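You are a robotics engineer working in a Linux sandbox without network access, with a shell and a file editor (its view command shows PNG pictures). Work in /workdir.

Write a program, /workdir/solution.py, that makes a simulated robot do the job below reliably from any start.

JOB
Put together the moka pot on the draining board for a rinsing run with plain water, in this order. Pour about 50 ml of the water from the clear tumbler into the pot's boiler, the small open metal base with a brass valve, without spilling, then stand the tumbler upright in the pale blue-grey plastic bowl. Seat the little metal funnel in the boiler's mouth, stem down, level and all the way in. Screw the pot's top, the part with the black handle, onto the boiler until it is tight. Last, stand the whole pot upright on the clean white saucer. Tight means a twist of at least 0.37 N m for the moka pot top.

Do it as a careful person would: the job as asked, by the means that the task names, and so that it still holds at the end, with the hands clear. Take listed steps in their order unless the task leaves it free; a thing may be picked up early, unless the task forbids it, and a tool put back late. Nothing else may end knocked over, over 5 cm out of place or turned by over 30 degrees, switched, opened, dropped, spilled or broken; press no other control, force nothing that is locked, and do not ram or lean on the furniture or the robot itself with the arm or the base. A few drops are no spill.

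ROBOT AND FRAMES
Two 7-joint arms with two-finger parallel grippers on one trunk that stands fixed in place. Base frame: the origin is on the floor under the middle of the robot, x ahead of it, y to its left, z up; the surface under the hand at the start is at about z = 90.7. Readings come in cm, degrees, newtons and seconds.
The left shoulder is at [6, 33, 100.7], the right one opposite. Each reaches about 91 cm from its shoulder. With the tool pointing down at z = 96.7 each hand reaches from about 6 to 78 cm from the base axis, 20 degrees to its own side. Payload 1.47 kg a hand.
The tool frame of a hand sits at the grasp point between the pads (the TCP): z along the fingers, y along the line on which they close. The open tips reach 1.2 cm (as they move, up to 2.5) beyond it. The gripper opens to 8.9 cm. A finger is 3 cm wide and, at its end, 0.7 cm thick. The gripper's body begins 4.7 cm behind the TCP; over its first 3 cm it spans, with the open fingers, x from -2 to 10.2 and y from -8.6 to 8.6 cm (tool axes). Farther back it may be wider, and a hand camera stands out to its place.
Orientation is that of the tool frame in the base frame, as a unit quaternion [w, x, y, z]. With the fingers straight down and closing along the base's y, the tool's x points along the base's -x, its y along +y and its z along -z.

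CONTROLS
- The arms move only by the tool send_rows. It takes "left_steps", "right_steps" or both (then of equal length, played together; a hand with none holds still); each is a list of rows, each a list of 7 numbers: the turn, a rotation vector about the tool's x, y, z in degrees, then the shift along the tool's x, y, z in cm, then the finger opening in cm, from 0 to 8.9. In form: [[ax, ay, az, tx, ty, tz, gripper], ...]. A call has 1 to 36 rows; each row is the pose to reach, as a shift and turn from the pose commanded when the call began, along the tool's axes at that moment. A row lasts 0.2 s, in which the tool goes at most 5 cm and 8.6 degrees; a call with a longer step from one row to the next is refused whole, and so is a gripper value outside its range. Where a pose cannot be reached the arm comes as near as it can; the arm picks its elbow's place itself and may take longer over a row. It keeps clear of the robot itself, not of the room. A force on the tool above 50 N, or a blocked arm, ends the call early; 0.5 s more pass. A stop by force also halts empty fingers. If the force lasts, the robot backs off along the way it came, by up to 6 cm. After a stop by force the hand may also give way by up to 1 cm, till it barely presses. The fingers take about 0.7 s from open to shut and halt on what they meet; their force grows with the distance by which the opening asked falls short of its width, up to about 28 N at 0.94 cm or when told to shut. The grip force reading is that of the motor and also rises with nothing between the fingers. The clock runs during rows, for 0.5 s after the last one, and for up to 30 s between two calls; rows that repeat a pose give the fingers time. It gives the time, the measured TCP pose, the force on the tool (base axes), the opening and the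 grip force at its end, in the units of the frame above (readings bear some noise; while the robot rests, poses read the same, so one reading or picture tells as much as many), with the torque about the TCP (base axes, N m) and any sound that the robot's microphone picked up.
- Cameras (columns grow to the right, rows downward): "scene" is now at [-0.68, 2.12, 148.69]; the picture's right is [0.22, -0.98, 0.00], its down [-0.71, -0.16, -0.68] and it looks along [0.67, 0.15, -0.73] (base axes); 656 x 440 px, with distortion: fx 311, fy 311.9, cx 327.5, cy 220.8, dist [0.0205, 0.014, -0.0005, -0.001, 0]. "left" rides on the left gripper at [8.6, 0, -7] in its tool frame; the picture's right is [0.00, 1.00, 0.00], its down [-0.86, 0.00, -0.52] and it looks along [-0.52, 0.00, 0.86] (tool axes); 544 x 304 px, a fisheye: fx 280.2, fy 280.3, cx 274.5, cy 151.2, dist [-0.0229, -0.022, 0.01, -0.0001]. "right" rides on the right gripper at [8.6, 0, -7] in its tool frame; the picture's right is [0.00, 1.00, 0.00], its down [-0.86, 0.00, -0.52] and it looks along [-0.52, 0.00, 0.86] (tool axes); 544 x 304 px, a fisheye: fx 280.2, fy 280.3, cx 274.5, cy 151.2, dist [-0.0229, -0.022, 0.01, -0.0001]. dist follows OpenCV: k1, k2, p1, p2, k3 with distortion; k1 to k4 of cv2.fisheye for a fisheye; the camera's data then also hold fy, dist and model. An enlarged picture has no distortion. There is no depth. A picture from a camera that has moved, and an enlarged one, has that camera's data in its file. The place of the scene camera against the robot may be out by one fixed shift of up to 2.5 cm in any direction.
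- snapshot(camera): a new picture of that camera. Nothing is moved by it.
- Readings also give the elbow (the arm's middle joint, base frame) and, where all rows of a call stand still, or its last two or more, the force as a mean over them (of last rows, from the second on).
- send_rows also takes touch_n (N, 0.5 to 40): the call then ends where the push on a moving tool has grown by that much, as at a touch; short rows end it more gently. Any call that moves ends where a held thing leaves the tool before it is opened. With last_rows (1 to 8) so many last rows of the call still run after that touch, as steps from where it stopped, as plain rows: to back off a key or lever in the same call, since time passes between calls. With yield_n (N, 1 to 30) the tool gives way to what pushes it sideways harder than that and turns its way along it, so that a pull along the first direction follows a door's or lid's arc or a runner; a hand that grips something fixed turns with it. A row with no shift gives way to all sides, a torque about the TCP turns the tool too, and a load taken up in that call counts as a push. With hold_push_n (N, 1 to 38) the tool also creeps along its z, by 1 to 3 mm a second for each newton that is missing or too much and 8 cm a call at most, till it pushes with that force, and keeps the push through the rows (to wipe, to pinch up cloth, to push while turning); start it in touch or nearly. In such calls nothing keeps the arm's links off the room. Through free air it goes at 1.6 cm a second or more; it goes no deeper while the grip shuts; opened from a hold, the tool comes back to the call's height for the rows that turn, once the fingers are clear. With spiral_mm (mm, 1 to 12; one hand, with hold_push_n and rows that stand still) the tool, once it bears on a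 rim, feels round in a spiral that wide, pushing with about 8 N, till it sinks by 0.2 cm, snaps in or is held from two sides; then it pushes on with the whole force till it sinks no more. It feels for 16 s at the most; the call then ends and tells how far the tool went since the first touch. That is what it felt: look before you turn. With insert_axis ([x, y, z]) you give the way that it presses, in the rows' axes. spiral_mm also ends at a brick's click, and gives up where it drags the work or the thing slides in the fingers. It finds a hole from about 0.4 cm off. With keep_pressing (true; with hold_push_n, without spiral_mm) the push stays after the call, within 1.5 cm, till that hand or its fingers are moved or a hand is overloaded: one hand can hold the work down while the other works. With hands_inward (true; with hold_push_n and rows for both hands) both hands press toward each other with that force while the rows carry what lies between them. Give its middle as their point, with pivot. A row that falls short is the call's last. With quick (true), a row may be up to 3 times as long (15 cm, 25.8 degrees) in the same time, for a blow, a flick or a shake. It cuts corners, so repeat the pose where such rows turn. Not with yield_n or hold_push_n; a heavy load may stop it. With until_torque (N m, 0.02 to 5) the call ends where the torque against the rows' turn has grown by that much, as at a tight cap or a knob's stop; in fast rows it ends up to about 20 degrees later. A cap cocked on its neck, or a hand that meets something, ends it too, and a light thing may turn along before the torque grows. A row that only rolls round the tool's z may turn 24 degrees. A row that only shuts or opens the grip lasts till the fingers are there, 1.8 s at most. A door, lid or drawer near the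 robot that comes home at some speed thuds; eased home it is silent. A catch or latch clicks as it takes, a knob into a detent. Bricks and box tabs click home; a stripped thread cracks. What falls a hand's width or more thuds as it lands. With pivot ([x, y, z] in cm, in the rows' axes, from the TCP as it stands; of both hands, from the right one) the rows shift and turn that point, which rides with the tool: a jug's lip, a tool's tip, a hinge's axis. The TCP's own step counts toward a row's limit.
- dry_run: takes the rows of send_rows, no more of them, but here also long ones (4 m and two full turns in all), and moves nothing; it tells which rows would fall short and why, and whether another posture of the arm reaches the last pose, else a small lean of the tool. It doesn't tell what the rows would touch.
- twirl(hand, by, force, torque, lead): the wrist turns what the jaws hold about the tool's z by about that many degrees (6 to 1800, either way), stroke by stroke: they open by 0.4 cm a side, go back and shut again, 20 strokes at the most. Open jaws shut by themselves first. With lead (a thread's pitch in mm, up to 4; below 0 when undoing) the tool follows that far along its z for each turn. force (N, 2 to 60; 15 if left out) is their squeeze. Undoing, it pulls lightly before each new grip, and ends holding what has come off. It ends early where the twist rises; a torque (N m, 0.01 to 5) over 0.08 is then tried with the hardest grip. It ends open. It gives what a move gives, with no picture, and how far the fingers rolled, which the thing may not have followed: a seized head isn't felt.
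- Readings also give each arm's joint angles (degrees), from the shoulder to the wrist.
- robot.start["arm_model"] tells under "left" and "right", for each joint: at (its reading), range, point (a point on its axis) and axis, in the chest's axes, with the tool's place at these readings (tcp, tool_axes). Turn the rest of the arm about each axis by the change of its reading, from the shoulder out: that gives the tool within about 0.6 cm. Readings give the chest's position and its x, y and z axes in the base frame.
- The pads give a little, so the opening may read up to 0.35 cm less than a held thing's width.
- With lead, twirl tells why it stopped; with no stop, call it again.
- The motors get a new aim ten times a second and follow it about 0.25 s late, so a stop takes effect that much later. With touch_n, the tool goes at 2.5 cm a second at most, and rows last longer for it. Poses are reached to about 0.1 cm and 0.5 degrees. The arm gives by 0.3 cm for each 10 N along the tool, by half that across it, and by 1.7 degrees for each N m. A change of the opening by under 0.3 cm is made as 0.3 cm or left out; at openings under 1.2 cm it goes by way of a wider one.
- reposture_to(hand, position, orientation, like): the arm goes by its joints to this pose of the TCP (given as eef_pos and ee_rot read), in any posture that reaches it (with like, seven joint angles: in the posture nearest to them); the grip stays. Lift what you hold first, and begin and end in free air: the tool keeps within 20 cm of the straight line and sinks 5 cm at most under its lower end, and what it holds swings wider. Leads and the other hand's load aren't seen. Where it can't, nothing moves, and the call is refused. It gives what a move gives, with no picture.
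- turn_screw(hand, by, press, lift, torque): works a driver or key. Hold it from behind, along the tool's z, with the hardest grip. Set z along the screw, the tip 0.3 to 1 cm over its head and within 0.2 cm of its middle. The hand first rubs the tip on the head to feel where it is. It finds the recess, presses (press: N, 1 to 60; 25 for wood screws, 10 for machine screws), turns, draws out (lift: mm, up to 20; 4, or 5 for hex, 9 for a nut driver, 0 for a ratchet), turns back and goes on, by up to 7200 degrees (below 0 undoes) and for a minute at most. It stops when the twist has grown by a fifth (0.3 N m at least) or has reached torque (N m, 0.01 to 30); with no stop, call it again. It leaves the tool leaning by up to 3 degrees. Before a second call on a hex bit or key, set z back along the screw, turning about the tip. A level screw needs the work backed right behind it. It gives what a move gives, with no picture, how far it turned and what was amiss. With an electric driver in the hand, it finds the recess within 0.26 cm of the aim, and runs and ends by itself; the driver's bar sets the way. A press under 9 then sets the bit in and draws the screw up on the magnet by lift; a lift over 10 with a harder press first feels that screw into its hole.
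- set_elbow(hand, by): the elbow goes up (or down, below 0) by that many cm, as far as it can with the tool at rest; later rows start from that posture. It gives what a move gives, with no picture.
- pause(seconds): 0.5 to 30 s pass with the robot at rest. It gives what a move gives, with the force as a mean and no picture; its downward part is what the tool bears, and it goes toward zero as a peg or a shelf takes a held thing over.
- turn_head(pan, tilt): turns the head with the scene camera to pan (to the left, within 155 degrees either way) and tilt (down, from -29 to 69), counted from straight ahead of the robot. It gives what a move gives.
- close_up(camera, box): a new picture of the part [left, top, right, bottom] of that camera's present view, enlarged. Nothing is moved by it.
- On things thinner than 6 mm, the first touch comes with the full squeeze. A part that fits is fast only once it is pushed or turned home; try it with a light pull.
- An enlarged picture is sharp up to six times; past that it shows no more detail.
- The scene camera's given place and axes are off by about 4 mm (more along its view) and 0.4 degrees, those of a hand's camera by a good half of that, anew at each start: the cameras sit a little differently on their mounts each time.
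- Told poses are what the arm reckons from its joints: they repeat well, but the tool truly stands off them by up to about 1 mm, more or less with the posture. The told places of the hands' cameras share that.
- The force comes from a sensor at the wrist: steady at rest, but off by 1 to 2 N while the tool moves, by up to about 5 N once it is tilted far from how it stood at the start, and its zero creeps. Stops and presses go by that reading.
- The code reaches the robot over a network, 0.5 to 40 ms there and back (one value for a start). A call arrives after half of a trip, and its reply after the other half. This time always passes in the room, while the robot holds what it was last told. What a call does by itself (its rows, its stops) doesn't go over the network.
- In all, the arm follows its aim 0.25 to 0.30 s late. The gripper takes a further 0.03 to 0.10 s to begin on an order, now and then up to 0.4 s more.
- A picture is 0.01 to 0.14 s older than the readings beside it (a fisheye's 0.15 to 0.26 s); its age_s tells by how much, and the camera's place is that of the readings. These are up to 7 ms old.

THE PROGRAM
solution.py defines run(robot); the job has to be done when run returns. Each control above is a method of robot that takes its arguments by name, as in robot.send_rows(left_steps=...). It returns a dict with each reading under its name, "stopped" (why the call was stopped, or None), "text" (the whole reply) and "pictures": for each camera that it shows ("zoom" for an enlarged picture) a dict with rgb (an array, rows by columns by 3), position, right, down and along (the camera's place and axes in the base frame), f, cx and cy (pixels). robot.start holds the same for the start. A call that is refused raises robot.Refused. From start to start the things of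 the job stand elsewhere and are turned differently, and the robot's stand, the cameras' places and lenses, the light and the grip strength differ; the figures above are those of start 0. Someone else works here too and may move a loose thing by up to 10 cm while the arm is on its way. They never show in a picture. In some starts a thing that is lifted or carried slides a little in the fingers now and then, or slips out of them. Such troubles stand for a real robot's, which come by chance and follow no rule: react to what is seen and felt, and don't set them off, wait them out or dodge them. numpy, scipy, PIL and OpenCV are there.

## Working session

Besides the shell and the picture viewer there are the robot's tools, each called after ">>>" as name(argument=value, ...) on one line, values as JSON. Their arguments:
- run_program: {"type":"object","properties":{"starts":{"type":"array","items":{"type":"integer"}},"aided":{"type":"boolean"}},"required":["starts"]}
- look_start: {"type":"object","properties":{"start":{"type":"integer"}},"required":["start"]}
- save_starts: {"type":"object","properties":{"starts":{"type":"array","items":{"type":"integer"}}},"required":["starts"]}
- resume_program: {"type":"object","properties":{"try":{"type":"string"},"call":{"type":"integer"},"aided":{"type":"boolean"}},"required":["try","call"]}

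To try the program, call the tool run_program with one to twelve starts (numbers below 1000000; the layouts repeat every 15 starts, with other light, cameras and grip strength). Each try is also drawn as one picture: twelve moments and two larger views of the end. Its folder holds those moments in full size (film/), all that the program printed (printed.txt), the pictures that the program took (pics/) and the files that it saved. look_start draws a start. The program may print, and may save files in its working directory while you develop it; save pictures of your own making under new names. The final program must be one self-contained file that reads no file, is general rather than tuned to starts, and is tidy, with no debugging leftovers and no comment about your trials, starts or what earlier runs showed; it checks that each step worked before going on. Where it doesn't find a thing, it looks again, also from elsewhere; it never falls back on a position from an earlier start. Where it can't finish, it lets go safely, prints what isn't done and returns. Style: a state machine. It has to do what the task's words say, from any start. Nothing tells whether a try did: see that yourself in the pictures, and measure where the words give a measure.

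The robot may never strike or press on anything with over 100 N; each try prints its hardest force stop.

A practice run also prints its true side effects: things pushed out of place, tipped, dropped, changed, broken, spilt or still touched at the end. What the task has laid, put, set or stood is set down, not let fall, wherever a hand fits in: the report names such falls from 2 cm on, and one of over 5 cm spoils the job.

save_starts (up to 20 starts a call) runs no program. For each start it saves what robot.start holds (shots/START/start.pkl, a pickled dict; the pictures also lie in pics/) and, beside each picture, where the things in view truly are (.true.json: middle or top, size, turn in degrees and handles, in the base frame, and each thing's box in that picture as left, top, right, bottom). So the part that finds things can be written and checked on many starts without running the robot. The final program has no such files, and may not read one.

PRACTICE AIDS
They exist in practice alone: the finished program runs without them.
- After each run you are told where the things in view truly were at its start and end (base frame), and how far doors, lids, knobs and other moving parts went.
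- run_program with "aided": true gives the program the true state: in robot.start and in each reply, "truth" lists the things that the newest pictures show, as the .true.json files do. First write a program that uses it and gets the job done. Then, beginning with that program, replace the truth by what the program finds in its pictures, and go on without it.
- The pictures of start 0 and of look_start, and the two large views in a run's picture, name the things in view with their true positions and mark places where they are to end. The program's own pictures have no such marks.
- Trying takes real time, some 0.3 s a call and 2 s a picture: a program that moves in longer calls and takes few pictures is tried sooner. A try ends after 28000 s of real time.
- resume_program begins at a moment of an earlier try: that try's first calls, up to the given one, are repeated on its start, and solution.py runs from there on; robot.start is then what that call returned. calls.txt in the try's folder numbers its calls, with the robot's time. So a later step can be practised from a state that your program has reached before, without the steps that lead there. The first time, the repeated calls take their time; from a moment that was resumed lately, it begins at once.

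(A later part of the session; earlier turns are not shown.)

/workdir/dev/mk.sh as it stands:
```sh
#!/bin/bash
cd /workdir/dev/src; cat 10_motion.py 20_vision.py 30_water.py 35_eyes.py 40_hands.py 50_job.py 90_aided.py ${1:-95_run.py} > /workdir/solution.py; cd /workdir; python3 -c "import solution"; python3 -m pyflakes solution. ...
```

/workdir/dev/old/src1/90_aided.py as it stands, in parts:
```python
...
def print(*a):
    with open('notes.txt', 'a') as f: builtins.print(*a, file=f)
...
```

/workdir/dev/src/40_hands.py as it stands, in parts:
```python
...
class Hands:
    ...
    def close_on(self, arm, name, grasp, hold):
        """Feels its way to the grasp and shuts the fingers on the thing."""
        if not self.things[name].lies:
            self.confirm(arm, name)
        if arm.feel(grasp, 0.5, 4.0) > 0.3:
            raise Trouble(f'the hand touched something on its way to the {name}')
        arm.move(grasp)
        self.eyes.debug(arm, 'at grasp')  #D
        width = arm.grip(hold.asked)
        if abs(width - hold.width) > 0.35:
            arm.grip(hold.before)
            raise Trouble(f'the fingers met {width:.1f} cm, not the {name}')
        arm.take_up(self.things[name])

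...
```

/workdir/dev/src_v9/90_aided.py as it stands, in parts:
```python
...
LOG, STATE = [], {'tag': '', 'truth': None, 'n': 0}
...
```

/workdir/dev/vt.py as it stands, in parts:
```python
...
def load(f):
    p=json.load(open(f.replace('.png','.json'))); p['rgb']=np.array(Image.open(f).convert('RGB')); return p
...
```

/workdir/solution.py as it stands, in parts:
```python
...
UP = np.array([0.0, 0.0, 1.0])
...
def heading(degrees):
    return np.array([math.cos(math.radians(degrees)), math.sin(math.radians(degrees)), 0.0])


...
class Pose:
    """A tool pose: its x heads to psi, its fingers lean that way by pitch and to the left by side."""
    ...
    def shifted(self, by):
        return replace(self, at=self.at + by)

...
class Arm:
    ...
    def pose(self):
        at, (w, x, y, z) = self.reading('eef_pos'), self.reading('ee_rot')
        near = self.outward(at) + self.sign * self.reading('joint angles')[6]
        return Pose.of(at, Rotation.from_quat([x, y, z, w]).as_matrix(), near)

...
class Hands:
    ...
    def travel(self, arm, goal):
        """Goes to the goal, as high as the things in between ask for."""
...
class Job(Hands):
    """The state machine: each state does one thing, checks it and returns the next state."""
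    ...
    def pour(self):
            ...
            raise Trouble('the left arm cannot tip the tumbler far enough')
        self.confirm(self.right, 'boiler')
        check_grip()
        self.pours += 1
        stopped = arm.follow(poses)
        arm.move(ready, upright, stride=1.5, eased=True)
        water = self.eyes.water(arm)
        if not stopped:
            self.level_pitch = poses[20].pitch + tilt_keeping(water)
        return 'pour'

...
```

View /tmp/a.png

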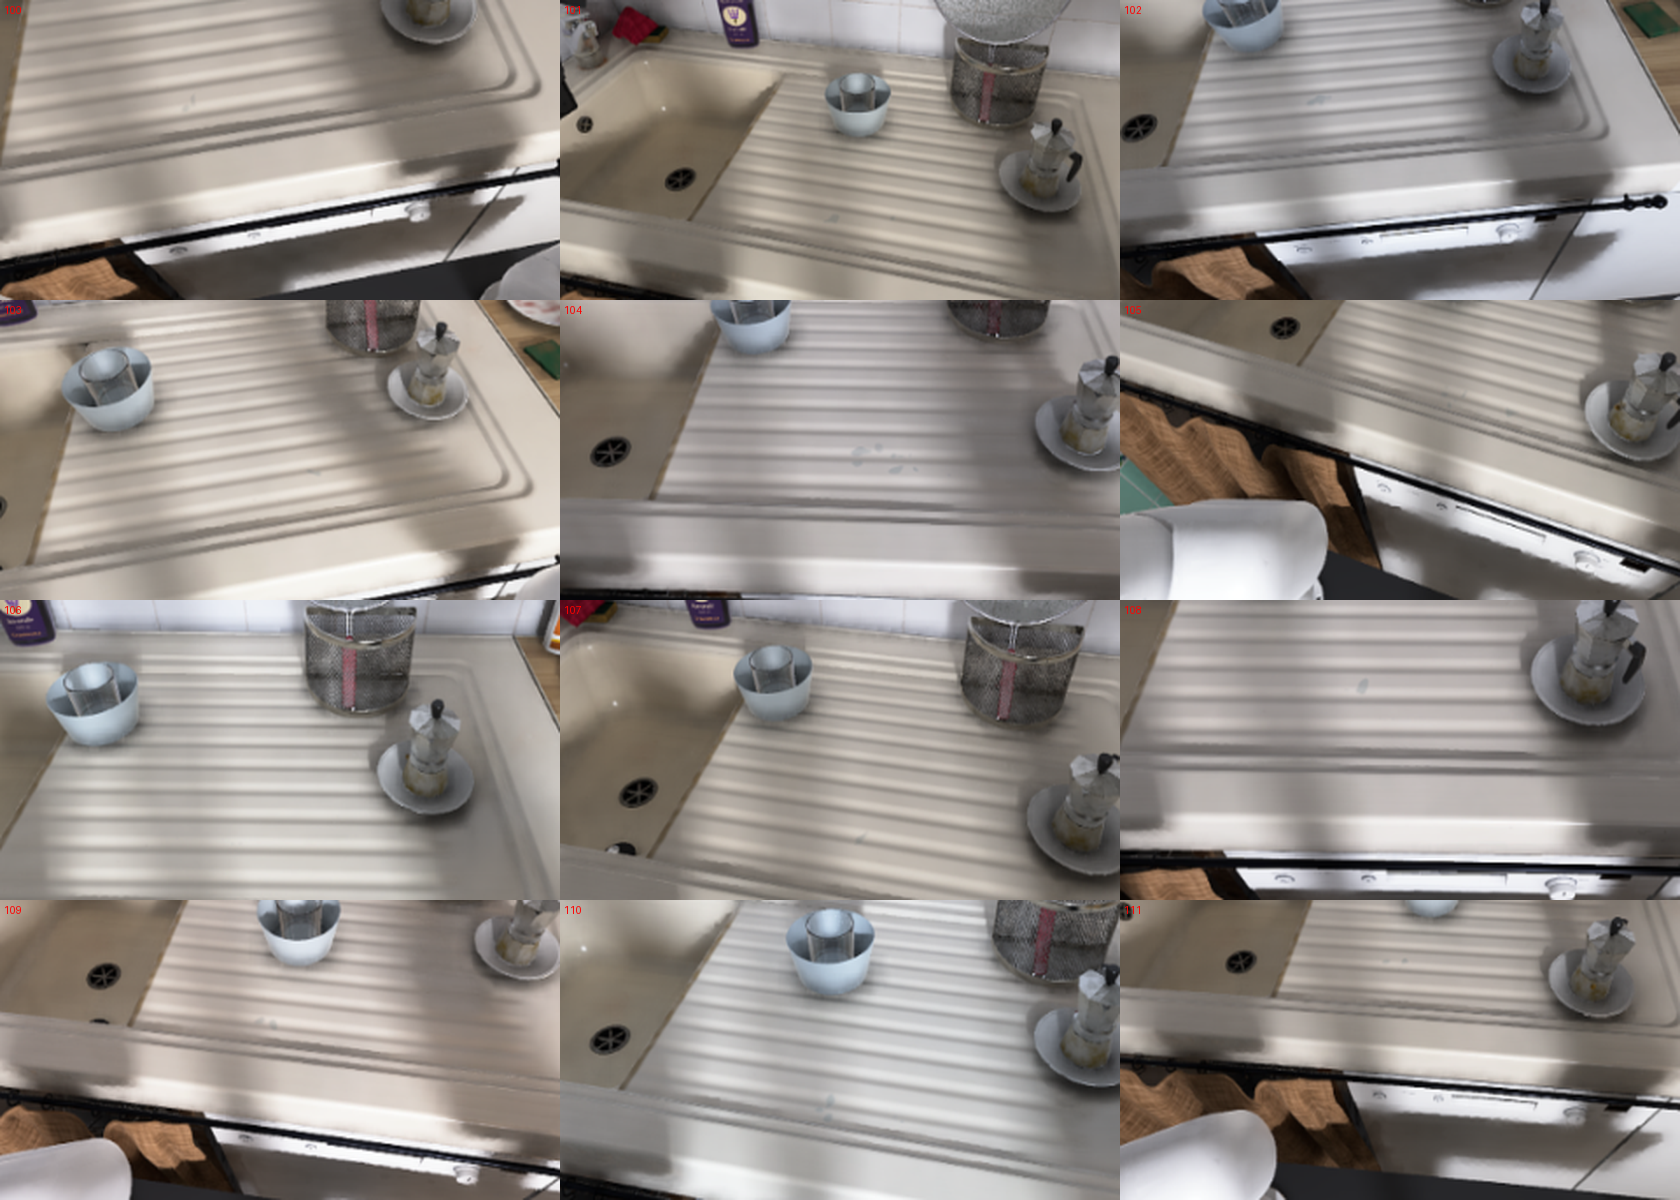

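```bash
cd /workdir/runs; for s in $(seq 100 111); do echo $s $(grep -h "POUR" 051_start$s/notes.txt); done; grep -h "POUR" 04*/notes.txt 050*/notes.txt | awk '{print $4}' | sort -n | tr '\n' ' '; python3 - <<'E'
from PIL import Image, ImageDraw
import glob, json
W=Image.new('RGB',(1632,1216))
for i,s in enumerate((116,117,121,123)):
    calls=open(f'053_start{s}/calls.txt').read().split('\n')
    rs=sorted(glob.glob(f'053_start{s}/pics/*_right.png'))
    ls=sorted(glob.glob(f'053_start{s}/pics/*_left.png'))
    # right picture that watches the boiler
    w=[r for r in rs if json.load(open(r[:-3]+'json'))['along'][1]>0.3 and json.load(open(r[:-3]+'json'))['position'][1]<0 and int(r.split('/')[-1][:3])>70][0]
    n=int(w.split('/')[-1][:3])
    before=[l for l in ls if int(l.split('/')[-1][:3])<n][-1]
    after=[l for l in ls if int(l.split('/')[-1][:3])>n][0]
    print(s,before,w,after)
    for k,f in enumerate((before,w,after)): W.paste(Image.open(f).convert('RGB'),(544*k,304*i))
W.save('/tmp/a.png')
E
```

```text
100 POUR -85.40 full 94.2 first 48.7 last 71.1 poured 49.1 level 64.0 up 64.6 None
101 POUR -70.66 full 75.6 first 52.6 last 76.6 poured 43.2 level 64.0 up 68.1 None POUR -70.66 full 75.6 first 63.5 last 78.7 poured 51.4 level 64.4 up 68.1 None
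102 POUR -73.53 full 89.3 first 49.7 last 72.4 poured 49.1 level 63.7 up 66.0 None
103 POUR -94.38 full 107.5 first 46.1 last 67.6 poured 48.4 level 63.6 up 65.9 None
104 POUR -88.03 full 105.7 first 46.5 last 68.1 poured 48.0 level 63.5 up 66.0 None
105 POUR -76.71 full 98.4 first 47.9 last 69.8 poured 47.8 level 63.4 up 65.8 None
106 POUR -70.31 full 92.1 first 49.1 last 71.7 poured 49.2 level 63.9 up 66.1 None
107 POUR -81.77 full 100.1 first 47.5 last 69.3 poured 47.6 level 63.4 up 65.7 None
108 POUR -111.84 full 90.3 first 49.5 last 72.1 poured 48.3 level 63.5 up 66.0 None
109 POUR -83.00 full 79.7 first 51.7 last 75.3 poured 48.7 level 63.9 up 66.3 None
110 POUR -76.33 full 80.3 first 51.5 last 75.1 poured 50.3 level 64.3 up 66.2 None
111 POUR -74.12 full 84.8 first 50.6 last 71.6 poured 48.6 level 63.6 up 63.9 None
80.9 82.0 82.0 87.1 88.9 88.9 91.7 95.3 98.6 101.1 102.0 104.2 116 053_start116/pics/132_left.png 053_start116/pics/136_right.png 053_start116/pics/144_left.png
117 053_start117/pics/090_left.png 053_start117/pics/094_right.png 053_start117/pics/101_left.png
121 053_start121/pics/094_left.png 053_start121/pics/101_right.png 053_start121/pics/108_left.png
123 053_start123/pics/096_left.png 053_start123/pics/102_right.png 053_start123/pics/111_left.png
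```

View /tmp/a.png

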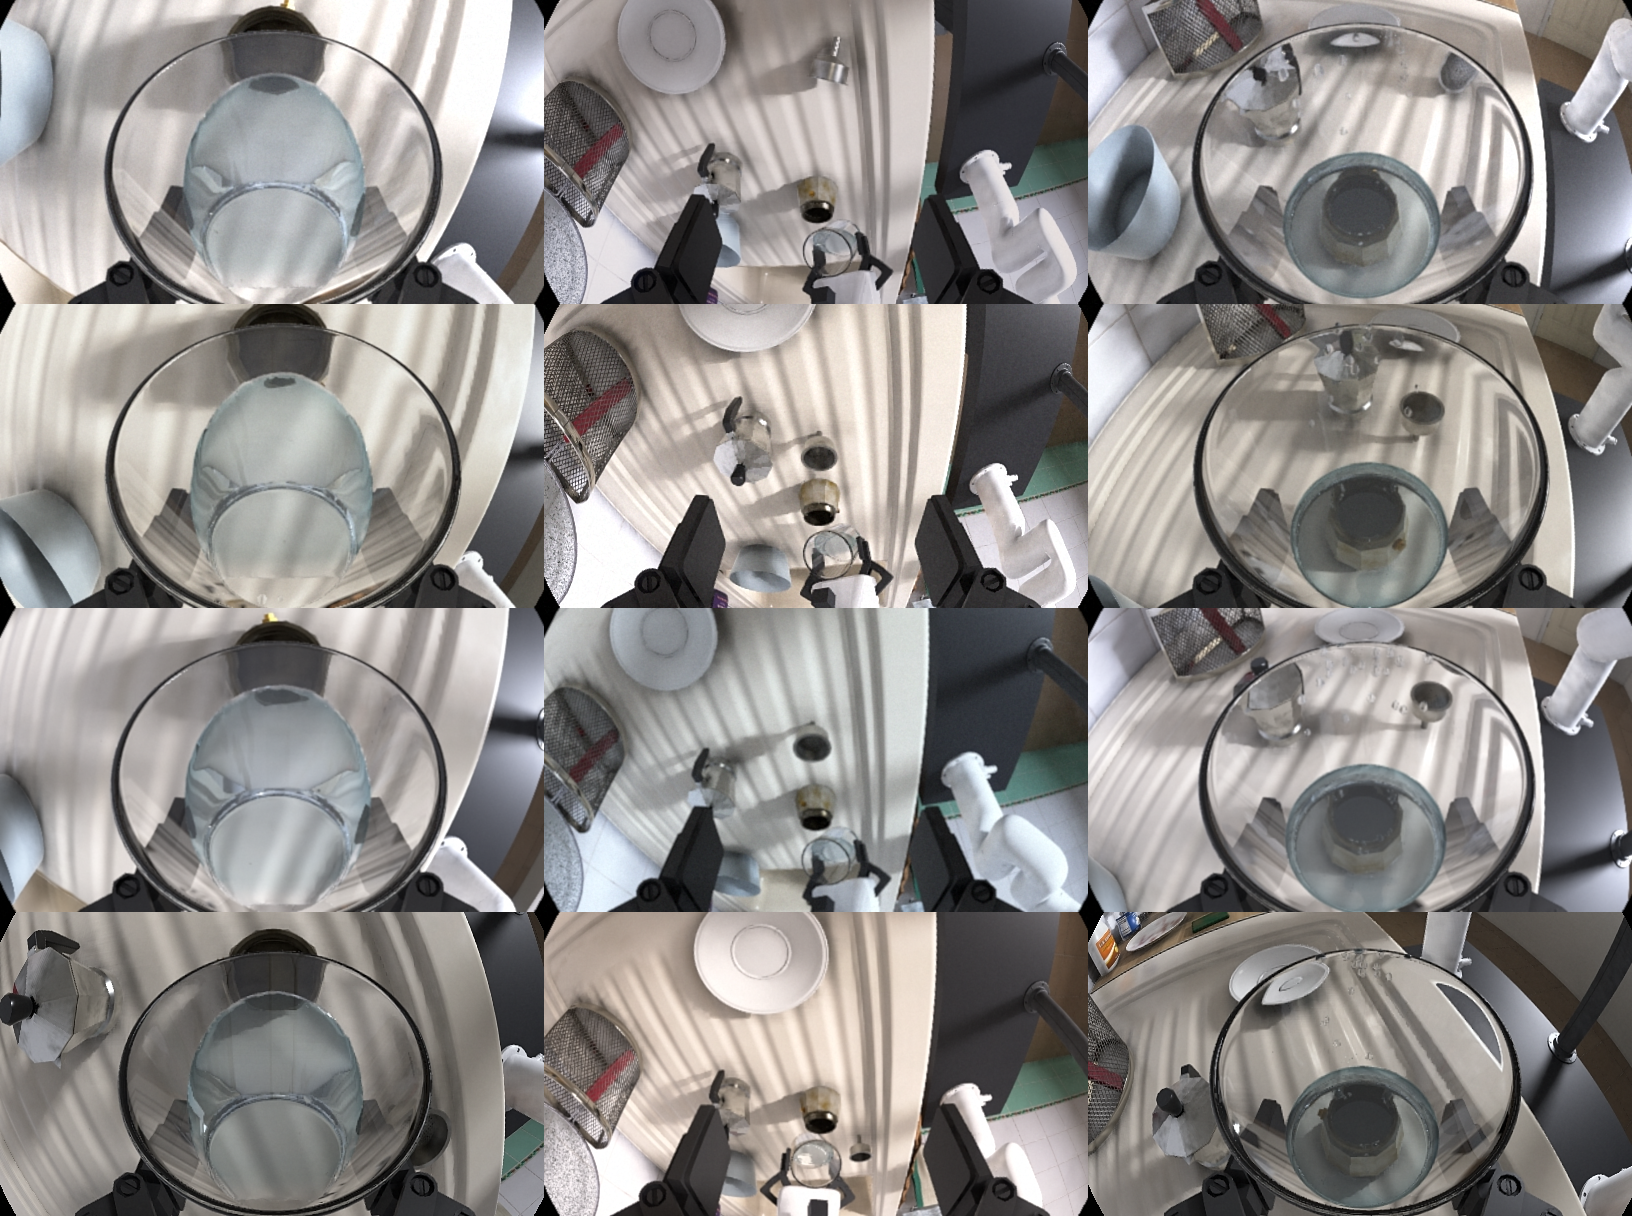

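```bash
cd /workdir/dev; cat > src/x8.py <<'E'


def _after(s):
    arm, b = s.right, s.things['boiler']
    s.travel(s.left, s.left.pose.shifted(8 * UP + 16 * heading(75)))
    s.travel(arm, Pose(b.foot + 20 * UP + 1.0 * heading(-80), -80.0, 0.0))
    s.link('pause', seconds=1.0)
    s.link('snapshot', camera='right')
    return None
Job.stow_tumbler = _after

def run(robot):
    STATE['job'] = job = Job(robot)
    job.run()
E
bash mk.sh x8.py 2>&1 | tail -3; grep -n "tilts = " /workdir/solution.py
```

```text
1602:        tilts = [*np.linspace(first, last, 21)[1:], *[last] * 10, *np.linspace(last, first, 7)[1:]]
```

>>> run_program(starts=[121,116], aided=true)

```text
start 121: the program ran to its end; ended at 154 s after 110 calls; force stops 0; side effects: water glass is still touched; picture: runs/054_start121/film.png
truly, at the start (base frame, cm): tumbler middle [44.0, 34.7, 95.0], turned 100.0 degrees; moka pot boiler middle [42.3, 15.7, 93.3], turned 28.0 degrees; moka pot funnel middle [40.0, 0.5, 93.1], turned -167.0 degrees; moka boiler top [42.3, 15.7, 90.9], turned 28.0 degrees; saucer middle [54.6, -17.0, 91.7], turned -155.0 degrees; moka pot lid middle [56.0, 6.6, 98.2], turned to -0.0 degrees (shut 0.0, open 110.0); moka pot top middle [56.0, 5.3, 94.0], turned -90.0 degrees
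truly, at the end (base frame, cm): tumbler middle [45.2, 34.8, 113.6], turned 83.0 degrees; moka pot boiler middle [42.3, 15.7, 93.3], turned 28.0 degrees; suds bowl top [67.5, 38.8, 90.7], turned 98.0 degrees; moka pot funnel middle [40.0, 0.5, 93.1], turned -167.0 degrees; moka boiler top [42.3, 15.7, 90.9], turned 28.0 degrees; saucer middle [54.6, -17.0, 91.7], turned -155.0 degrees; moka pot lid middle [56.0, 6.6, 98.2], turned to -0.0 degrees (shut 0.0, open 110.0); moka pot top middle [56.0, 5.3, 94.0], turned -90.0 degrees; small plastic bowl middle [67.5, 38.8, 94.1], turned 98.0 degrees; thirteenth curtain ring middle [23.1, 38.8, 83.7], slid to -0.0 (shut 0.0, open 55.2); twelfth curtain ring middle [23.1, 43.9, 83.7], slid to 0.0 (shut 0.0, open 50.9); eleventh curtain ring middle [23.1, 48.5, 83.7], slid to -0.0 (shut 0.0, open 47.1); dishwasher start key middle [25.4, 13.7, 73.5], slid to -0.0 (shut 0.0, open 0.2); tenth curtain ring middle [23.1, 56.7, 83.8], slid to -0.0 (shut 0.0, open 39.7); dishwasher power key middle [25.4, 25.8, 72.9], slid to -0.0 (shut 0.0, open 0.2); mesh basket middle [75.0, -7.4, 98.3], turned -90.0 degrees
truly, parts that move: moka pot lid turns from 0 (shut) to 110 (open) degrees: -0 at the start, -0 to -0 on the way, -0 at the end; eleventh curtain ring slides from 0 (shut) to 471 (open) mm: -0 at the start, -0 to -0 on the way, -0 at the end; twelfth curtain ring slides from 0 (shut) to 509 (open) mm: 0 at the start, 0 to 0 on the way, 0 at the end; tenth curtain ring slides from 0 (shut) to 397 (open) mm: -0 at the start, -0 to -0 on the way, -0 at the end; thirteenth curtain ring slides from 0 (shut) to 552 (open) mm: -0 at the start, -0 to -0 on the way, -0 at the end; ninth curtain ring slides from 0 (shut) to 348 (open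) mm: 0 at the start, 0 to 0 on the way, 0 at the end; eighth curtain ring slides from 0 (shut) to 295 (open) mm: -0 at the start, -0 to -0 on the way, -0 at the end; dishwasher start key slides from 0 (shut) to 2 (open) mm: -0 at the start, -0 to -0 on the way, -0 at the end
Done, with 48 ml of water in the pot and its top tightened to 0.00 N m.

start 116: the program ran to its end; ended at 150 s after 105 calls; force stops 0; side effects: water glass is still touched; picture: runs/054_start116/film.png
truly, at the start (base frame, cm): tumbler middle [50.5, 38.6, 94.9], turned -95.0 degrees; moka pot boiler middle [47.7, 12.9, 93.3], turned 5.0 degrees; moka pot funnel middle [42.0, 0.2, 93.1], turned -73.0 degrees; moka boiler top [47.7, 12.9, 90.9], turned 5.0 degrees; saucer middle [59.8, -17.7, 91.7], turned -110.0 degrees; moka pot lid middle [61.0, 4.7, 98.2], turned to -0.0 degrees (shut 0.0, open 110.0); moka pot top middle [61.0, 3.4, 94.0], turned -90.0 degrees
truly, at the end (base frame, cm): tumbler middle [50.5, 31.9, 113.7], turned -123.0 degrees; moka pot boiler middle [47.7, 12.9, 93.3], turned 5.0 degrees; moka pot funnel middle [42.0, 0.2, 93.1], turned -73.0 degrees; moka boiler top [47.7, 12.9, 90.9], turned 5.0 degrees; saucer middle [59.8, -17.7, 91.7], turned -110.0 degrees; moka pot lid middle [61.0, 4.7, 98.2], turned to -0.0 degrees (shut 0.0, open 110.0); moka pot top middle [61.0, 3.4, 94.0], turned -90.0 degrees; small plastic bowl middle [72.0, 21.1, 94.2], turned 44.0 degrees; thirteenth curtain ring middle [28.2, 38.8, 83.7], slid to -0.0 (shut 0.0, open 55.2); twelfth curtain ring middle [28.2, 43.9, 83.7], slid to 0.0 (shut 0.0, open 50.9); eleventh curtain ring middle [28.2, 48.5, 83.7], slid to -0.0 (shut 0.0, open 47.1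); dishwasher start key middle [30.4, 13.7, 73.5], slid to -0.0 (shut 0.0, open 0.2); mesh basket middle [80.0, -9.3, 98.3], turned -90.0 degrees; tenth curtain ring middle [28.2, 56.7, 83.8], slid to -0.0 (shut 0.0, open 39.7); dishwasher power key middle [30.4, 25.8, 72.9], slid to -0.0 (shut 0.0, open 0.2)
truly, parts that move: moka pot lid turns from 0 (shut) to 110 (open) degrees: -0 at the start, -0 to -0 on the way, -0 at the end; eleventh curtain ring slides from 0 (shut) to 471 (open) mm: -0 at the start, -0 to -0 on the way, -0 at the end; twelfth curtain ring slides from 0 (shut) to 509 (open) mm: 0 at the start, 0 to 0 on the way, 0 at the end; tenth curtain ring slides from 0 (shut) to 397 (open) mm: -0 at the start, -0 to -0 on the way, -0 at the end; thirteenth curtain ring slides from 0 (shut) to 552 (open) mm: -0 at the start, -0 to -0 on the way, -0 at the end; ninth curtain ring slides from 0 (shut) to 348 (open) mm: 0 at the start, 0 to 0 on the way, 0 at the end; eighth curtain ring slides from 0 (shut) to 295 (open) mm: -0 at the start, -0 to -0 on the way, -0 at the end; seventh curtain ring slides from 0 (shut) to 252 (open) mm: -0 at the start, -0 to -0 on the way, -0 at the end
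Done, with 50 ml of water in the pot and its top tightened to 0.00 N m.
```

```bash
cd /workdir/runs; for s in 121 116; do grep -h "POUR\|== pour\|HAND" 054_start$s/notes.txt; done; cat > /workdir/dev/pud.py <<'E'
import sys,glob
from PIL import Image, ImageDraw
runs=sys.argv[1:]
W=Image.new('RGB',(1632,304*((len(runs)+2)//3)))
for i,r in enumerate(runs):
    f=sorted(glob.glob(f'/workdir/runs/{r}/pics/*_right.png'))[-1]
    im=Image.open(f).convert('RGB'); ImageDraw.Draw(im).text((4,4),r,fill=(255,0,0)); W.paste(im,(544*(i%3),304*(i//3)))
W.save('/tmp/a.png')
E
python3 /workdir/dev/pud.py 054_start121 054_start116
```

```text
HAND lifted tumbler [0.07 0.01 -0.01] tilt 0 expected 0 w 7.37 t 93.70 call 69
== pour 93.70 call 69
HAND ready tumbler [0.02 -0.03 -0.18] tilt 46 expected 46 w 7.33 t 114.90 call 84
HAND poured tumbler [0.05 -0.03 -0.17] tilt 45 expected 46 w 7.33 t 124.00 call 89
POUR -70.48 full 108.8 first 45.9 last 67.4 poured 48.3 level 63.6 up 66.0 None
== pour 131.50 call 94
HAND lifted tumbler [0.08 0.01 -0.01] tilt 0 expected 0 w 7.32 t 92.70 call 70
== pour 92.70 call 70
HAND ready tumbler [0.02 0.01 -0.15] tilt 48 expected 48 w 7.32 t 111.40 call 82
HAND poured tumbler [0.03 -0.06 -0.12] tilt 48 expected 48 w 7.32 t 120.50 call 87
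POUR -70.77 full 98.5 first 47.8 last 69.9 poured 50.6 level 64.2 up 66.0 None
== pour 127.40 call 91
```

View /tmp/a.png

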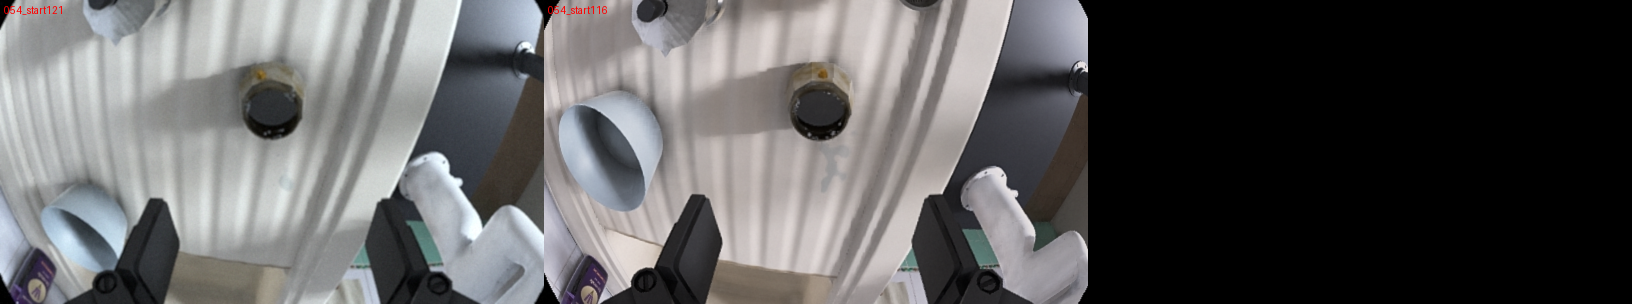

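```bash
cd /workdir/dev; bash mk.sh x8.py 2>&1 | tail -3; python3 - <<'E'
s=open('/workdir/solution.py').read()
a="tilts = [*np.linspace(first, last, 21)[1:], *[last] * 10, *np.linspace(last, first, 7)[1:]]"
assert a in s
s=s.replace(a,"tilts = [*np.linspace(first, last + 2, 9)[1:], *[last + 2] * 4, *np.linspace(last + 2, first, 5)[1:]]").replace("poses[20].pitch","poses[8].pitch")
s='\n'.join(l for l in s.split('\n') if not ("self.eyes.debug" in l and l.endswith('#D')))
open('/workdir/solution.py','w').write(s)
E
cd /workdir; python3 -c "import solution"
```

```text
(no output)
```

>>> run_program(starts=[116,117,121,104,109], aided=true)

```text
start 116: the program ran to its end; ended at 148 s after 107 calls; force stops 0; side effects: water glass is still touched; picture: runs/055_start116/film.png
truly, at the start (base frame, cm): tumbler middle [50.5, 38.6, 94.9], turned -95.0 degrees; moka pot boiler middle [47.7, 12.9, 93.3], turned 5.0 degrees; moka pot funnel middle [42.0, 0.2, 93.1], turned -73.0 degrees; moka boiler top [47.7, 12.9, 90.9], turned 5.0 degrees; saucer middle [59.8, -17.7, 91.7], turned -110.0 degrees; moka pot lid middle [61.0, 4.7, 98.2], turned to -0.0 degrees (shut 0.0, open 110.0); moka pot top middle [61.0, 3.4, 94.0], turned -90.0 degrees
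truly, at the end (base frame, cm): tumbler middle [50.5, 31.9, 113.3], turned -122.0 degrees; moka pot boiler middle [47.7, 12.9, 93.3], turned 5.0 degrees; moka pot funnel middle [42.0, 0.2, 93.1], turned -73.0 degrees; moka boiler top [47.7, 12.9, 90.9], turned 5.0 degrees; saucer middle [59.8, -17.7, 91.7], turned -110.0 degrees; moka pot lid middle [61.0, 4.7, 98.2], turned to -0.0 degrees (shut 0.0, open 110.0); moka pot top middle [61.0, 3.4, 94.0], turned -90.0 degrees; small plastic bowl middle [72.0, 21.1, 94.2], turned 44.0 degrees; thirteenth curtain ring middle [28.2, 38.8, 83.7], slid to -0.0 (shut 0.0, open 55.2); twelfth curtain ring middle [28.2, 43.9, 83.7], slid to 0.0 (shut 0.0, open 50.9); eleventh curtain ring middle [28.2, 48.5, 83.7], slid to -0.0 (shut 0.0, open 47.1); dishwasher start key middle [30.4, 13.7, 73.5], slid to -0.0 (shut 0.0, open 0.2); mesh basket middle [80.0, -9.3, 98.3], turned -90.0 degrees; tenth curtain ring middle [28.2, 56.7, 83.8], slid to -0.0 (shut 0.0, open 39.7); dishwasher power key middle [30.4, 25.8, 72.9], slid to -0.0 (shut 0.0, open 0.2)
truly, parts that move: moka pot lid turns from 0 (shut) to 110 (open) degrees: -0 at the start, -0 to -0 on the way, -0 at the end; eleventh curtain ring slides from 0 (shut) to 471 (open) mm: -0 at the start, -0 to -0 on the way, -0 at the end; tenth curtain ring slides from 0 (shut) to 397 (open) mm: -0 at the start, -0 to -0 on the way, -0 at the end; twelfth curtain ring slides from 0 (shut) to 509 (open) mm: 0 at the start, 0 to 0 on the way, 0 at the end; thirteenth curtain ring slides from 0 (shut) to 552 (open) mm: -0 at the start, -0 to -0 on the way, -0 at the end; ninth curtain ring slides from 0 (shut) to 348 (open) mm: 0 at the start, 0 to 0 on the way, 0 at the end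; eighth curtain ring slides from 0 (shut) to 295 (open) mm: -0 at the start, -0 to -0 on the way, -0 at the end; seventh curtain ring slides from 0 (shut) to 252 (open) mm: -0 at the start, -0 to -0 on the way, -0 at the end
Done, with 53 ml of water in the pot and its top tightened to 0.00 N m.

start 117: the program ran to its end; ended at 149 s after 100 calls; force stops 0; side effects: water glass is still touched; picture: runs/055_start117/film.png
truly, at the start (base frame, cm): tumbler middle [42.2, 30.9, 95.0], turned -177.0 degrees; moka pot boiler middle [51.5, 8.3, 93.3], turned -118.0 degrees; moka pot funnel middle [49.4, -4.1, 93.1], turned -114.0 degrees; moka boiler top [51.6, 8.3, 90.9], turned -118.0 degrees; saucer middle [53.2, -25.6, 91.7], turned 41.0 degrees; moka pot lid middle [58.2, -6.9, 98.3], turned to -0.0 degrees (shut 0.0, open 110.0); moka pot top middle [58.2, -8.2, 94.1], turned -90.0 degrees
truly, at the end (base frame, cm): tumbler middle [54.6, 27.5, 114.0], turned 169.0 degrees; moka pot boiler middle [51.5, 8.3, 93.3], turned -118.0 degrees; moka pot funnel middle [49.4, -4.1, 93.1], turned -114.0 degrees; moka boiler top [51.6, 8.3, 90.9], turned -118.0 degrees; saucer middle [53.2, -25.6, 91.7], turned 41.0 degrees; moka pot lid middle [58.2, -6.9, 98.3], turned to -0.0 degrees (shut 0.0, open 110.0); moka pot top middle [58.2, -8.2, 94.1], turned -90.0 degrees; small plastic bowl middle [69.5, 30.7, 94.1], turned -47.0 degrees; thirteenth curtain ring middle [28.2, 33.8, 83.7], slid to -0.0 (shut 0.0, open 55.2); twelfth curtain ring middle [28.2, 38.9, 83.7], slid to 0.0 (shut 0.0, open 50.9); mesh basket middle [77.2, -20.9, 98.3], turned -90.0 degrees; eleventh curtain ring middle [28.2, 43.5, 83.7], slid to -0.0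 (shut 0.0, open 47.1); dishwasher start key middle [30.4, 8.7, 73.5], slid to -0.0 (shut 0.0, open 0.2)
truly, parts that move: moka pot lid turns from 0 (shut) to 110 (open) degrees: -0 at the start, -0 to -0 on the way, -0 at the end; tenth curtain ring slides from 0 (shut) to 397 (open) mm: -0 at the start, -0 to -0 on the way, -0 at the end; eleventh curtain ring slides from 0 (shut) to 471 (open) mm: -0 at the start, -0 to -0 on the way, -0 at the end; ninth curtain ring slides from 0 (shut) to 348 (open) mm: 0 at the start, 0 to 0 on the way, 0 at the end; twelfth curtain ring slides from 0 (shut) to 509 (open) mm: 0 at the start, 0 to 0 on the way, 0 at the end; eighth curtain ring slides from 0 (shut) to 295 (open) mm: -0 at the start, -0 to -0 on the way, -0 at the end; thirteenth curtain ring slides from 0 (shut) to 552 (open) mm: -0 at the start, -0 to -0 on the way, -0 at the end; seventh curtain ring slides from 0 (shut) to 252 (open) mm: -0 at the start, -0 to -0 on the way, -0 at the end
Done, with 48 ml of water in the pot and its top tightened to 0.00 N m.

start 121: the program ran to its end; ended at 148 s after 102 calls; force stops 0; side effects: water glass is still touched; picture: runs/055_start121/film.png
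truly, at the start (base frame, cm): tumbler middle [44.0, 34.7, 95.0], turned 100.0 degrees; moka pot boiler middle [42.3, 15.7, 93.3], turned 28.0 degrees; moka pot funnel middle [40.0, 0.5, 93.1], turned -167.0 degrees; moka boiler top [42.3, 15.7, 90.9], turned 28.0 degrees; saucer middle [54.6, -17.0, 91.7], turned -155.0 degrees; moka pot lid middle [56.0, 6.6, 98.2], turned to -0.0 degrees (shut 0.0, open 110.0); moka pot top middle [56.0, 5.3, 94.0], turned -90.0 degrees
truly, at the end (base frame, cm): tumbler middle [45.1, 34.8, 113.8], turned 82.0 degrees; moka pot boiler middle [42.3, 15.7, 93.3], turned 28.0 degrees; suds bowl top [67.5, 38.8, 90.7], turned 98.0 degrees; moka pot funnel middle [40.0, 0.5, 93.1], turned -167.0 degrees; moka boiler top [42.3, 15.7, 90.9], turned 28.0 degrees; saucer middle [54.6, -17.0, 91.7], turned -155.0 degrees; moka pot lid middle [56.0, 6.6, 98.2], turned to -0.0 degrees (shut 0.0, open 110.0); moka pot top middle [56.0, 5.3, 94.0], turned -90.0 degrees; small plastic bowl middle [67.5, 38.8, 94.1], turned 98.0 degrees; thirteenth curtain ring middle [23.1, 38.8, 83.7], slid to -0.0 (shut 0.0, open 55.2); twelfth curtain ring middle [23.1, 43.9, 83.7], slid to 0.0 (shut 0.0, open 50.9); eleventh curtain ring middle [23.1, 48.5, 83.7], slid to -0.0 (shut 0.0, open 47.1); dishwasher start key middle [25.4, 13.7, 73.5], slid to -0.0 (shut 0.0, open 0.2); tenth curtain ring middle [23.1, 56.7, 83.8], slid to -0.0 (shut 0.0, open 39.7); mesh basket middle [75.0, -7.4, 98.3], turned -90.0 degrees; dishwasher power key middle [25.4, 25.8, 72.9], slid to -0.0 (shut 0.0, open 0.2)
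truly, parts that move: moka pot lid turns from 0 (shut) to 110 (open) degrees: -0 at the start, -0 to -0 on the way, -0 at the end; eleventh curtain ring slides from 0 (shut) to 471 (open) mm: -0 at the start, -0 to -0 on the way, -0 at the end; twelfth curtain ring slides from 0 (shut) to 509 (open) mm: 0 at the start, 0 to 0 on the way, 0 at the end; tenth curtain ring slides from 0 (shut) to 397 (open) mm: -0 at the start, -0 to -0 on the way, -0 at the end; thirteenth curtain ring slides from 0 (shut) to 552 (open) mm: -0 at the start, -0 to -0 on the way, -0 at the end; ninth curtain ring slides from 0 (shut) to 348 (open) mm: 0 at the start, 0 to 0 on the way, 0 at the end; eighth curtain ring slides from 0 (shut) to 295 (open) mm: -0 at the start, -0 to -0 on the way, -0 at the end; dishwasher start key slides from 0 (shut) to 2 (open) mm: -0 at the start, -0 to -0 on the way, -0 at the end
Done, with 48 ml of water in the pot and its top tightened to 0.00 N m.

start 104: the program ran to its end; ended at 344 s after 256 calls; force stops 0; side effects: water glass is still touched; picture: runs/055_start104/film.png
truly, at the start (base frame, cm): tumbler middle [45.7, 26.8, 95.0], turned -52.0 degrees; moka pot boiler middle [50.2, -14.3, 93.4], turned -88.0 degrees; moka pot funnel middle [53.0, 10.6, 93.0], turned -22.0 degrees; moka boiler top [50.3, -14.3, 91.0], turned -88.0 degrees; saucer middle [51.9, -29.6, 91.7], turned 126.0 degrees; moka pot lid middle [61.0, -6.6, 98.3], turned to -0.0 degrees (shut 0.0, open 110.0); moka pot top middle [61.0, -7.9, 94.0], turned -90.0 degrees
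truly, at the end (base frame, cm): tumbler middle [48.4, 19.8, 114.5], turned -90.0 degrees; moka pot boiler middle [45.2, 0.7, 93.3], turned -87.0 degrees; moka pot funnel middle [53.0, 10.6, 93.0], turned -22.0 degrees; moka boiler top [45.2, 0.7, 90.9], turned -87.0 degrees; saucer middle [51.9, -29.6, 91.7], turned 126.0 degrees; moka pot lid middle [61.0, -6.6, 98.3], turned to -0.0 degrees (shut 0.0, open 110.0); moka pot top middle [61.0, -7.9, 94.0], turned -90.0 degrees; small plastic bowl middle [76.0, 27.0, 94.1], turned -36.0 degrees; thirteenth curtain ring middle [28.2, 28.8, 83.7], slid to -0.0 (shut 0.0, open 55.2); twelfth curtain ring middle [28.2, 33.9, 83.7], slid to 0.0 (shut 0.0, open 50.9); eleventh curtain ring middle [28.2, 38.5, 83.7], slid to -0.0 (shut 0.0, open 47.1); dishwasher start key middle [30.4, 3.7, 73.5], slid to -0.0 (shut 0.0, open 0.2); mesh basket middle [80.0, -20.6, 98.3], turned -90.0 degrees; dishwasher power key middle [30.4, 15.8, 72.9], slid to -0.0 (shut 0.0, open 0.2); tenth curtain ring middle [28.2, 46.7, 83.8], slid to -0.0 (shut 0.0, open 39.7)
truly, parts that move: moka pot lid turns from 0 (shut) to 110 (open) degrees: -0 at the start, -0 to -0 on the way, -0 at the end; ninth curtain ring slides from 0 (shut) to 348 (open) mm: 0 at the start, 0 to 0 on the way, 0 at the end; tenth curtain ring slides from 0 (shut) to 397 (open) mm: -0 at the start, -0 to -0 on the way, -0 at the end; eighth curtain ring slides from 0 (shut) to 295 (open) mm: -0 at the start, -0 to -0 on the way, -0 at the end; eleventh curtain ring slides from 0 (shut) to 471 (open) mm: -0 at the start, -0 to -0 on the way, -0 at the end; seventh curtain ring slides from 0 (shut) to 252 (open) mm: -0 at the start, -0 to -0 on the way, -0 at the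 end; twelfth curtain ring slides from 0 (shut) to 509 (open) mm: 0 at the start, 0 to 0 on the way, 0 at the end; sixth curtain ring slides from 0 (shut) to 199 (open) mm: 0 at the start, 0 to 0 on the way, 0 at the end
Trouble in pouring 50 ml of water into the boiler: the tumbler has slid in the fingers.
Trouble in pouring 50 ml of water into the boiler: the tumbler has slid in the fingers.
Done, with 58 ml of water in the pot and its top tightened to 0.00 N m.

start 109: the program ran to its end; ended at 137 s after 94 calls; force stops 0; side effects: water glass is still touched; picture: runs/055_start109/film.png
truly, at the start (base frame, cm): tumbler middle [61.0, 25.6, 95.0], turned 152.0 degrees; moka pot boiler middle [38.5, 7.7, 93.2], turned -93.0 degrees; suds bowl top [55.8, 9.9, 90.9], turned 84.0 degrees; moka pot funnel middle [36.6, -16.1, 93.2], turned 158.0 degrees; moka boiler top [38.6, 7.7, 90.9], turned -93.0 degrees; saucer middle [57.8, -29.6, 91.7], turned -25.0 degrees; moka pot lid middle [56.0, -5.5, 98.2], turned to -0.0 degrees (shut 0.0, open 110.0); moka pot top middle [56.0, -6.8, 94.0], turned -90.0 degrees; small plastic bowl middle [55.8, 9.9, 94.3], turned 84.0 degrees; thirteenth curtain ring middle [23.2, 28.8, 83.7], slid to -0.0 (shut 0.0, open 55.2)
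truly, at the end (base frame, cm): tumbler middle [42.2, 27.1, 114.0], turned 126.0 degrees; moka pot boiler middle [38.5, 7.7, 93.2], turned -93.0 degrees; suds bowl top [55.8, 9.9, 90.9], turned 84.0 degrees; moka pot funnel middle [36.6, -16.1, 93.2], turned 158.0 degrees; moka boiler top [38.6, 7.7, 90.9], turned -93.0 degrees; saucer middle [57.8, -29.6, 91.7], turned -25.0 degrees; small plastic bowl middle [55.8, 9.9, 94.3], turned 84.0 degrees; moka pot lid middle [56.0, -5.5, 98.2], turned to -0.0 degrees (shut 0.0, open 110.0); moka pot top middle [56.0, -6.8, 94.0], turned -90.0 degrees; twelfth curtain ring middle [23.2, 33.9, 83.7], slid to 0.0 (shut 0.0, open 50.9); eleventh curtain ring middle [23.2, 38.5, 83.7], slid to -0.0 (shut 0.0, open 47.1); tenth curtain ring middle [23.2, 46.7, 83.8], slid to -0.0 (shut 0.0, open 39.7); dishwasher power key middle [25.4, 15.8, 72.9], slid to -0.0 (shut 0.0, open 0.2); ninth curtain ring middle [23.2, 52.4, 83.8], slid to 0.0 (shut 0.0, open 34.8)
truly, parts that move: moka pot lid turns from 0 (shut) to 110 (open) degrees: -0 at the start, -0 to -0 on the way, -0 at the end; thirteenth curtain ring slides from 0 (shut) to 552 (open) mm: -0 at the start, -0 to -0 on the way, -0 at the end; ninth curtain ring slides from 0 (shut) to 348 (open) mm: 0 at the start, 0 to 0 on the way, 0 at the end; tenth curtain ring slides from 0 (shut) to 397 (open) mm: -0 at the start, -0 to -0 on the way, -0 at the end; eighth curtain ring slides from 0 (shut) to 295 (open) mm: -0 at the start, -0 to -0 on the way, -0 at the end; eleventh curtain ring slides from 0 (shut) to 471 (open) mm: -0 at the start, -0 to -0 on the way, -0 at the end; seventh curtain ring slides from 0 (shut) to 252 (open) mm: -0 at the start, -0 to -0 on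 the way, -0 at the end; twelfth curtain ring slides from 0 (shut) to 509 (open) mm: 0 at the start, 0 to 0 on the way, 0 at the end
Done, with 48 ml of water in the pot and its top tightened to 0.00 N m.
```

```bash
cd /workdir/runs; cp ../dev/final_v1.py ../solution.py; for s in 116 117 121 104 109; do grep -h "POUR" 055_start$s/notes.txt; done; python3 /workdir/dev/pud.py 055_start116 055_start117 055_start121 055_start104 055_start109; sed -n '/take_tumbler/,$p' 055_start104/notes.txt | cut -c1-170 | head -70
```

```text
POUR -70.78 full 98.2 first 47.9 last 70.0 poured 53.6 level 64.9 up 67.9 None
POUR -73.35 full 86.6 first 50.2 last 73.0 poured 47.8 level 61.4 up 65.8 None
POUR -70.48 full 108.7 first 45.9 last 67.4 poured 47.8 level 61.5 up 66.0 None
POUR -74.38 full 106.1 first 46.4 last 68.1 poured 42.2 level 60.2 up 66.1 None
POUR -74.38 full 106.1 first 55.2 last 71.1 poured 58.0 level 61.1 up 66.1 None
POUR -82.98 full 79.7 first 51.7 last 75.3 poured 48.2 level 61.4 up 66.0 None
== take_tumbler 108.40 call 83
spot tumbler 0.97 [0.28 0.40]
fit tumbler 0.82 [-0.06 -0.10 -0.06]
MEASURE tumbler left [0.10 0.09 -0.01] None 
outline tumbler 0.97
== pour 132.10 call 101
held tumbler 1 q [0.11 0.46] low [-1.17 0.09 -0.55] turn [-0.08 -1.06 0.18]
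level 0.25 4.08
== recover 134.60 call 104
== clear_way 136.80 call 105
held tumbler 1 q [0.47 0.47] low [0.02 0.03 -0.02] turn [-0.11 -0.97 0.24]
lower tumbler -0.08
spot boiler 0.82 [0.40 -0.32]
fit boiler 0.92 [-0.43 0.37 -0.15]
MEASURE boiler left [0.14 0.04 0.01] None 
== take_tumbler 157.70 call 122
spot tumbler 0.97 [0.04 0.04]
fit tumbler 0.82 [0.04 -0.06 -0.06]
MEASURE tumbler left [0.08 0.04 -0.00] None 
outline tumbler 0.96
== pour 177.90 call 138
held tumbler 1 q [0.46 0.52] low [-0.01 0.11 -0.17] turn [-0.18 0.20 0.40]
level 0.30 4.08
== recover 190.60 call 145
held tumbler 1 q [0.06 0.42] low [-2.10 0.03 -0.78] turn [-0.09 0.28 0.20]
lower tumbler -0.07
== look_round 220.80 call 162
survey bowl 0.93 [75.80 26.74]
survey saucer 0.81 [52.00 -29.82]
survey tumbler 0.95 [45.84 26.04]
survey top 0.75 [60.82 -6.86]
survey boiler 0.86 [45.14 0.42]
survey funnel 0.98 [52.84 10.50]
== clear_way 242.00 call 184
spot boiler 0.83 [0.64 -0.08]
fit boiler 0.92 [-0.45 0.41 -0.15]
MEASURE boiler left [0.16 0.02 0.01] None 
== take_tumbler 252.50 call 190
spot tumbler 0.97 [0.16 0.52]
fit tumbler 0.82 [-0.01 -0.07 -0.02]
MEASURE tumbler left [0.09 -0.02 -0.00] None 
outline tumbler 0.97
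== pour 273.80 call 206
held tumbler 1 q [0.44 0.51] low [-0.02 0.12 -0.19] turn [-0.08 0.27 0.19]
level 0.31 4.05
held tumbler 1 q [0.43 0.44] low [0.09 -0.02 -0.06] turn [-0.12 1.37 0.26]
outline boiler 0.45
spot boiler 0.83 [0.04 0.04]
held tumbler 1 q [0.51 0.49] low [-0.00 0.02 -0.03] turn [-0.14 -0.74 0.31]
level 0.25 2.97
POUR -74.38 full 106.1 first 46.4 last 68.1 poured 42.2 level 60.2 up 66.1 None
== pour 304.80 call 226
held tumbler 1 q [0.49 0.48] low [0.02 -0.01 -0.03] turn [-0.14 -0.75 0.31]
level 0.26 2.97
held tumbler 1 q [0.40 0.43] low [0.02 0.00 0.04] turn [-0.06 -1.02 0.15]
outline boiler 0.45
spot boiler 0.83 [-0.08 -0.32]
held tumbler 1 q [0.51 0.51] low [-0.03 -0.01 -0.01] turn [-0.17 -0.91 0.37]
level 0.24 2.58
POUR -74.38 full 106.1 first 55.2 last 71.1 poured 58.0 level 61.1 up 66.1 None
== pour 330.70 call 245
held tumbler 1 q [0.50 0.50] low [-0.00 -0.00 0.01] turn [-0.15 -0.89 0.33]
level 0.24 2.55
== stow_tumbler 333.50 call 248
```

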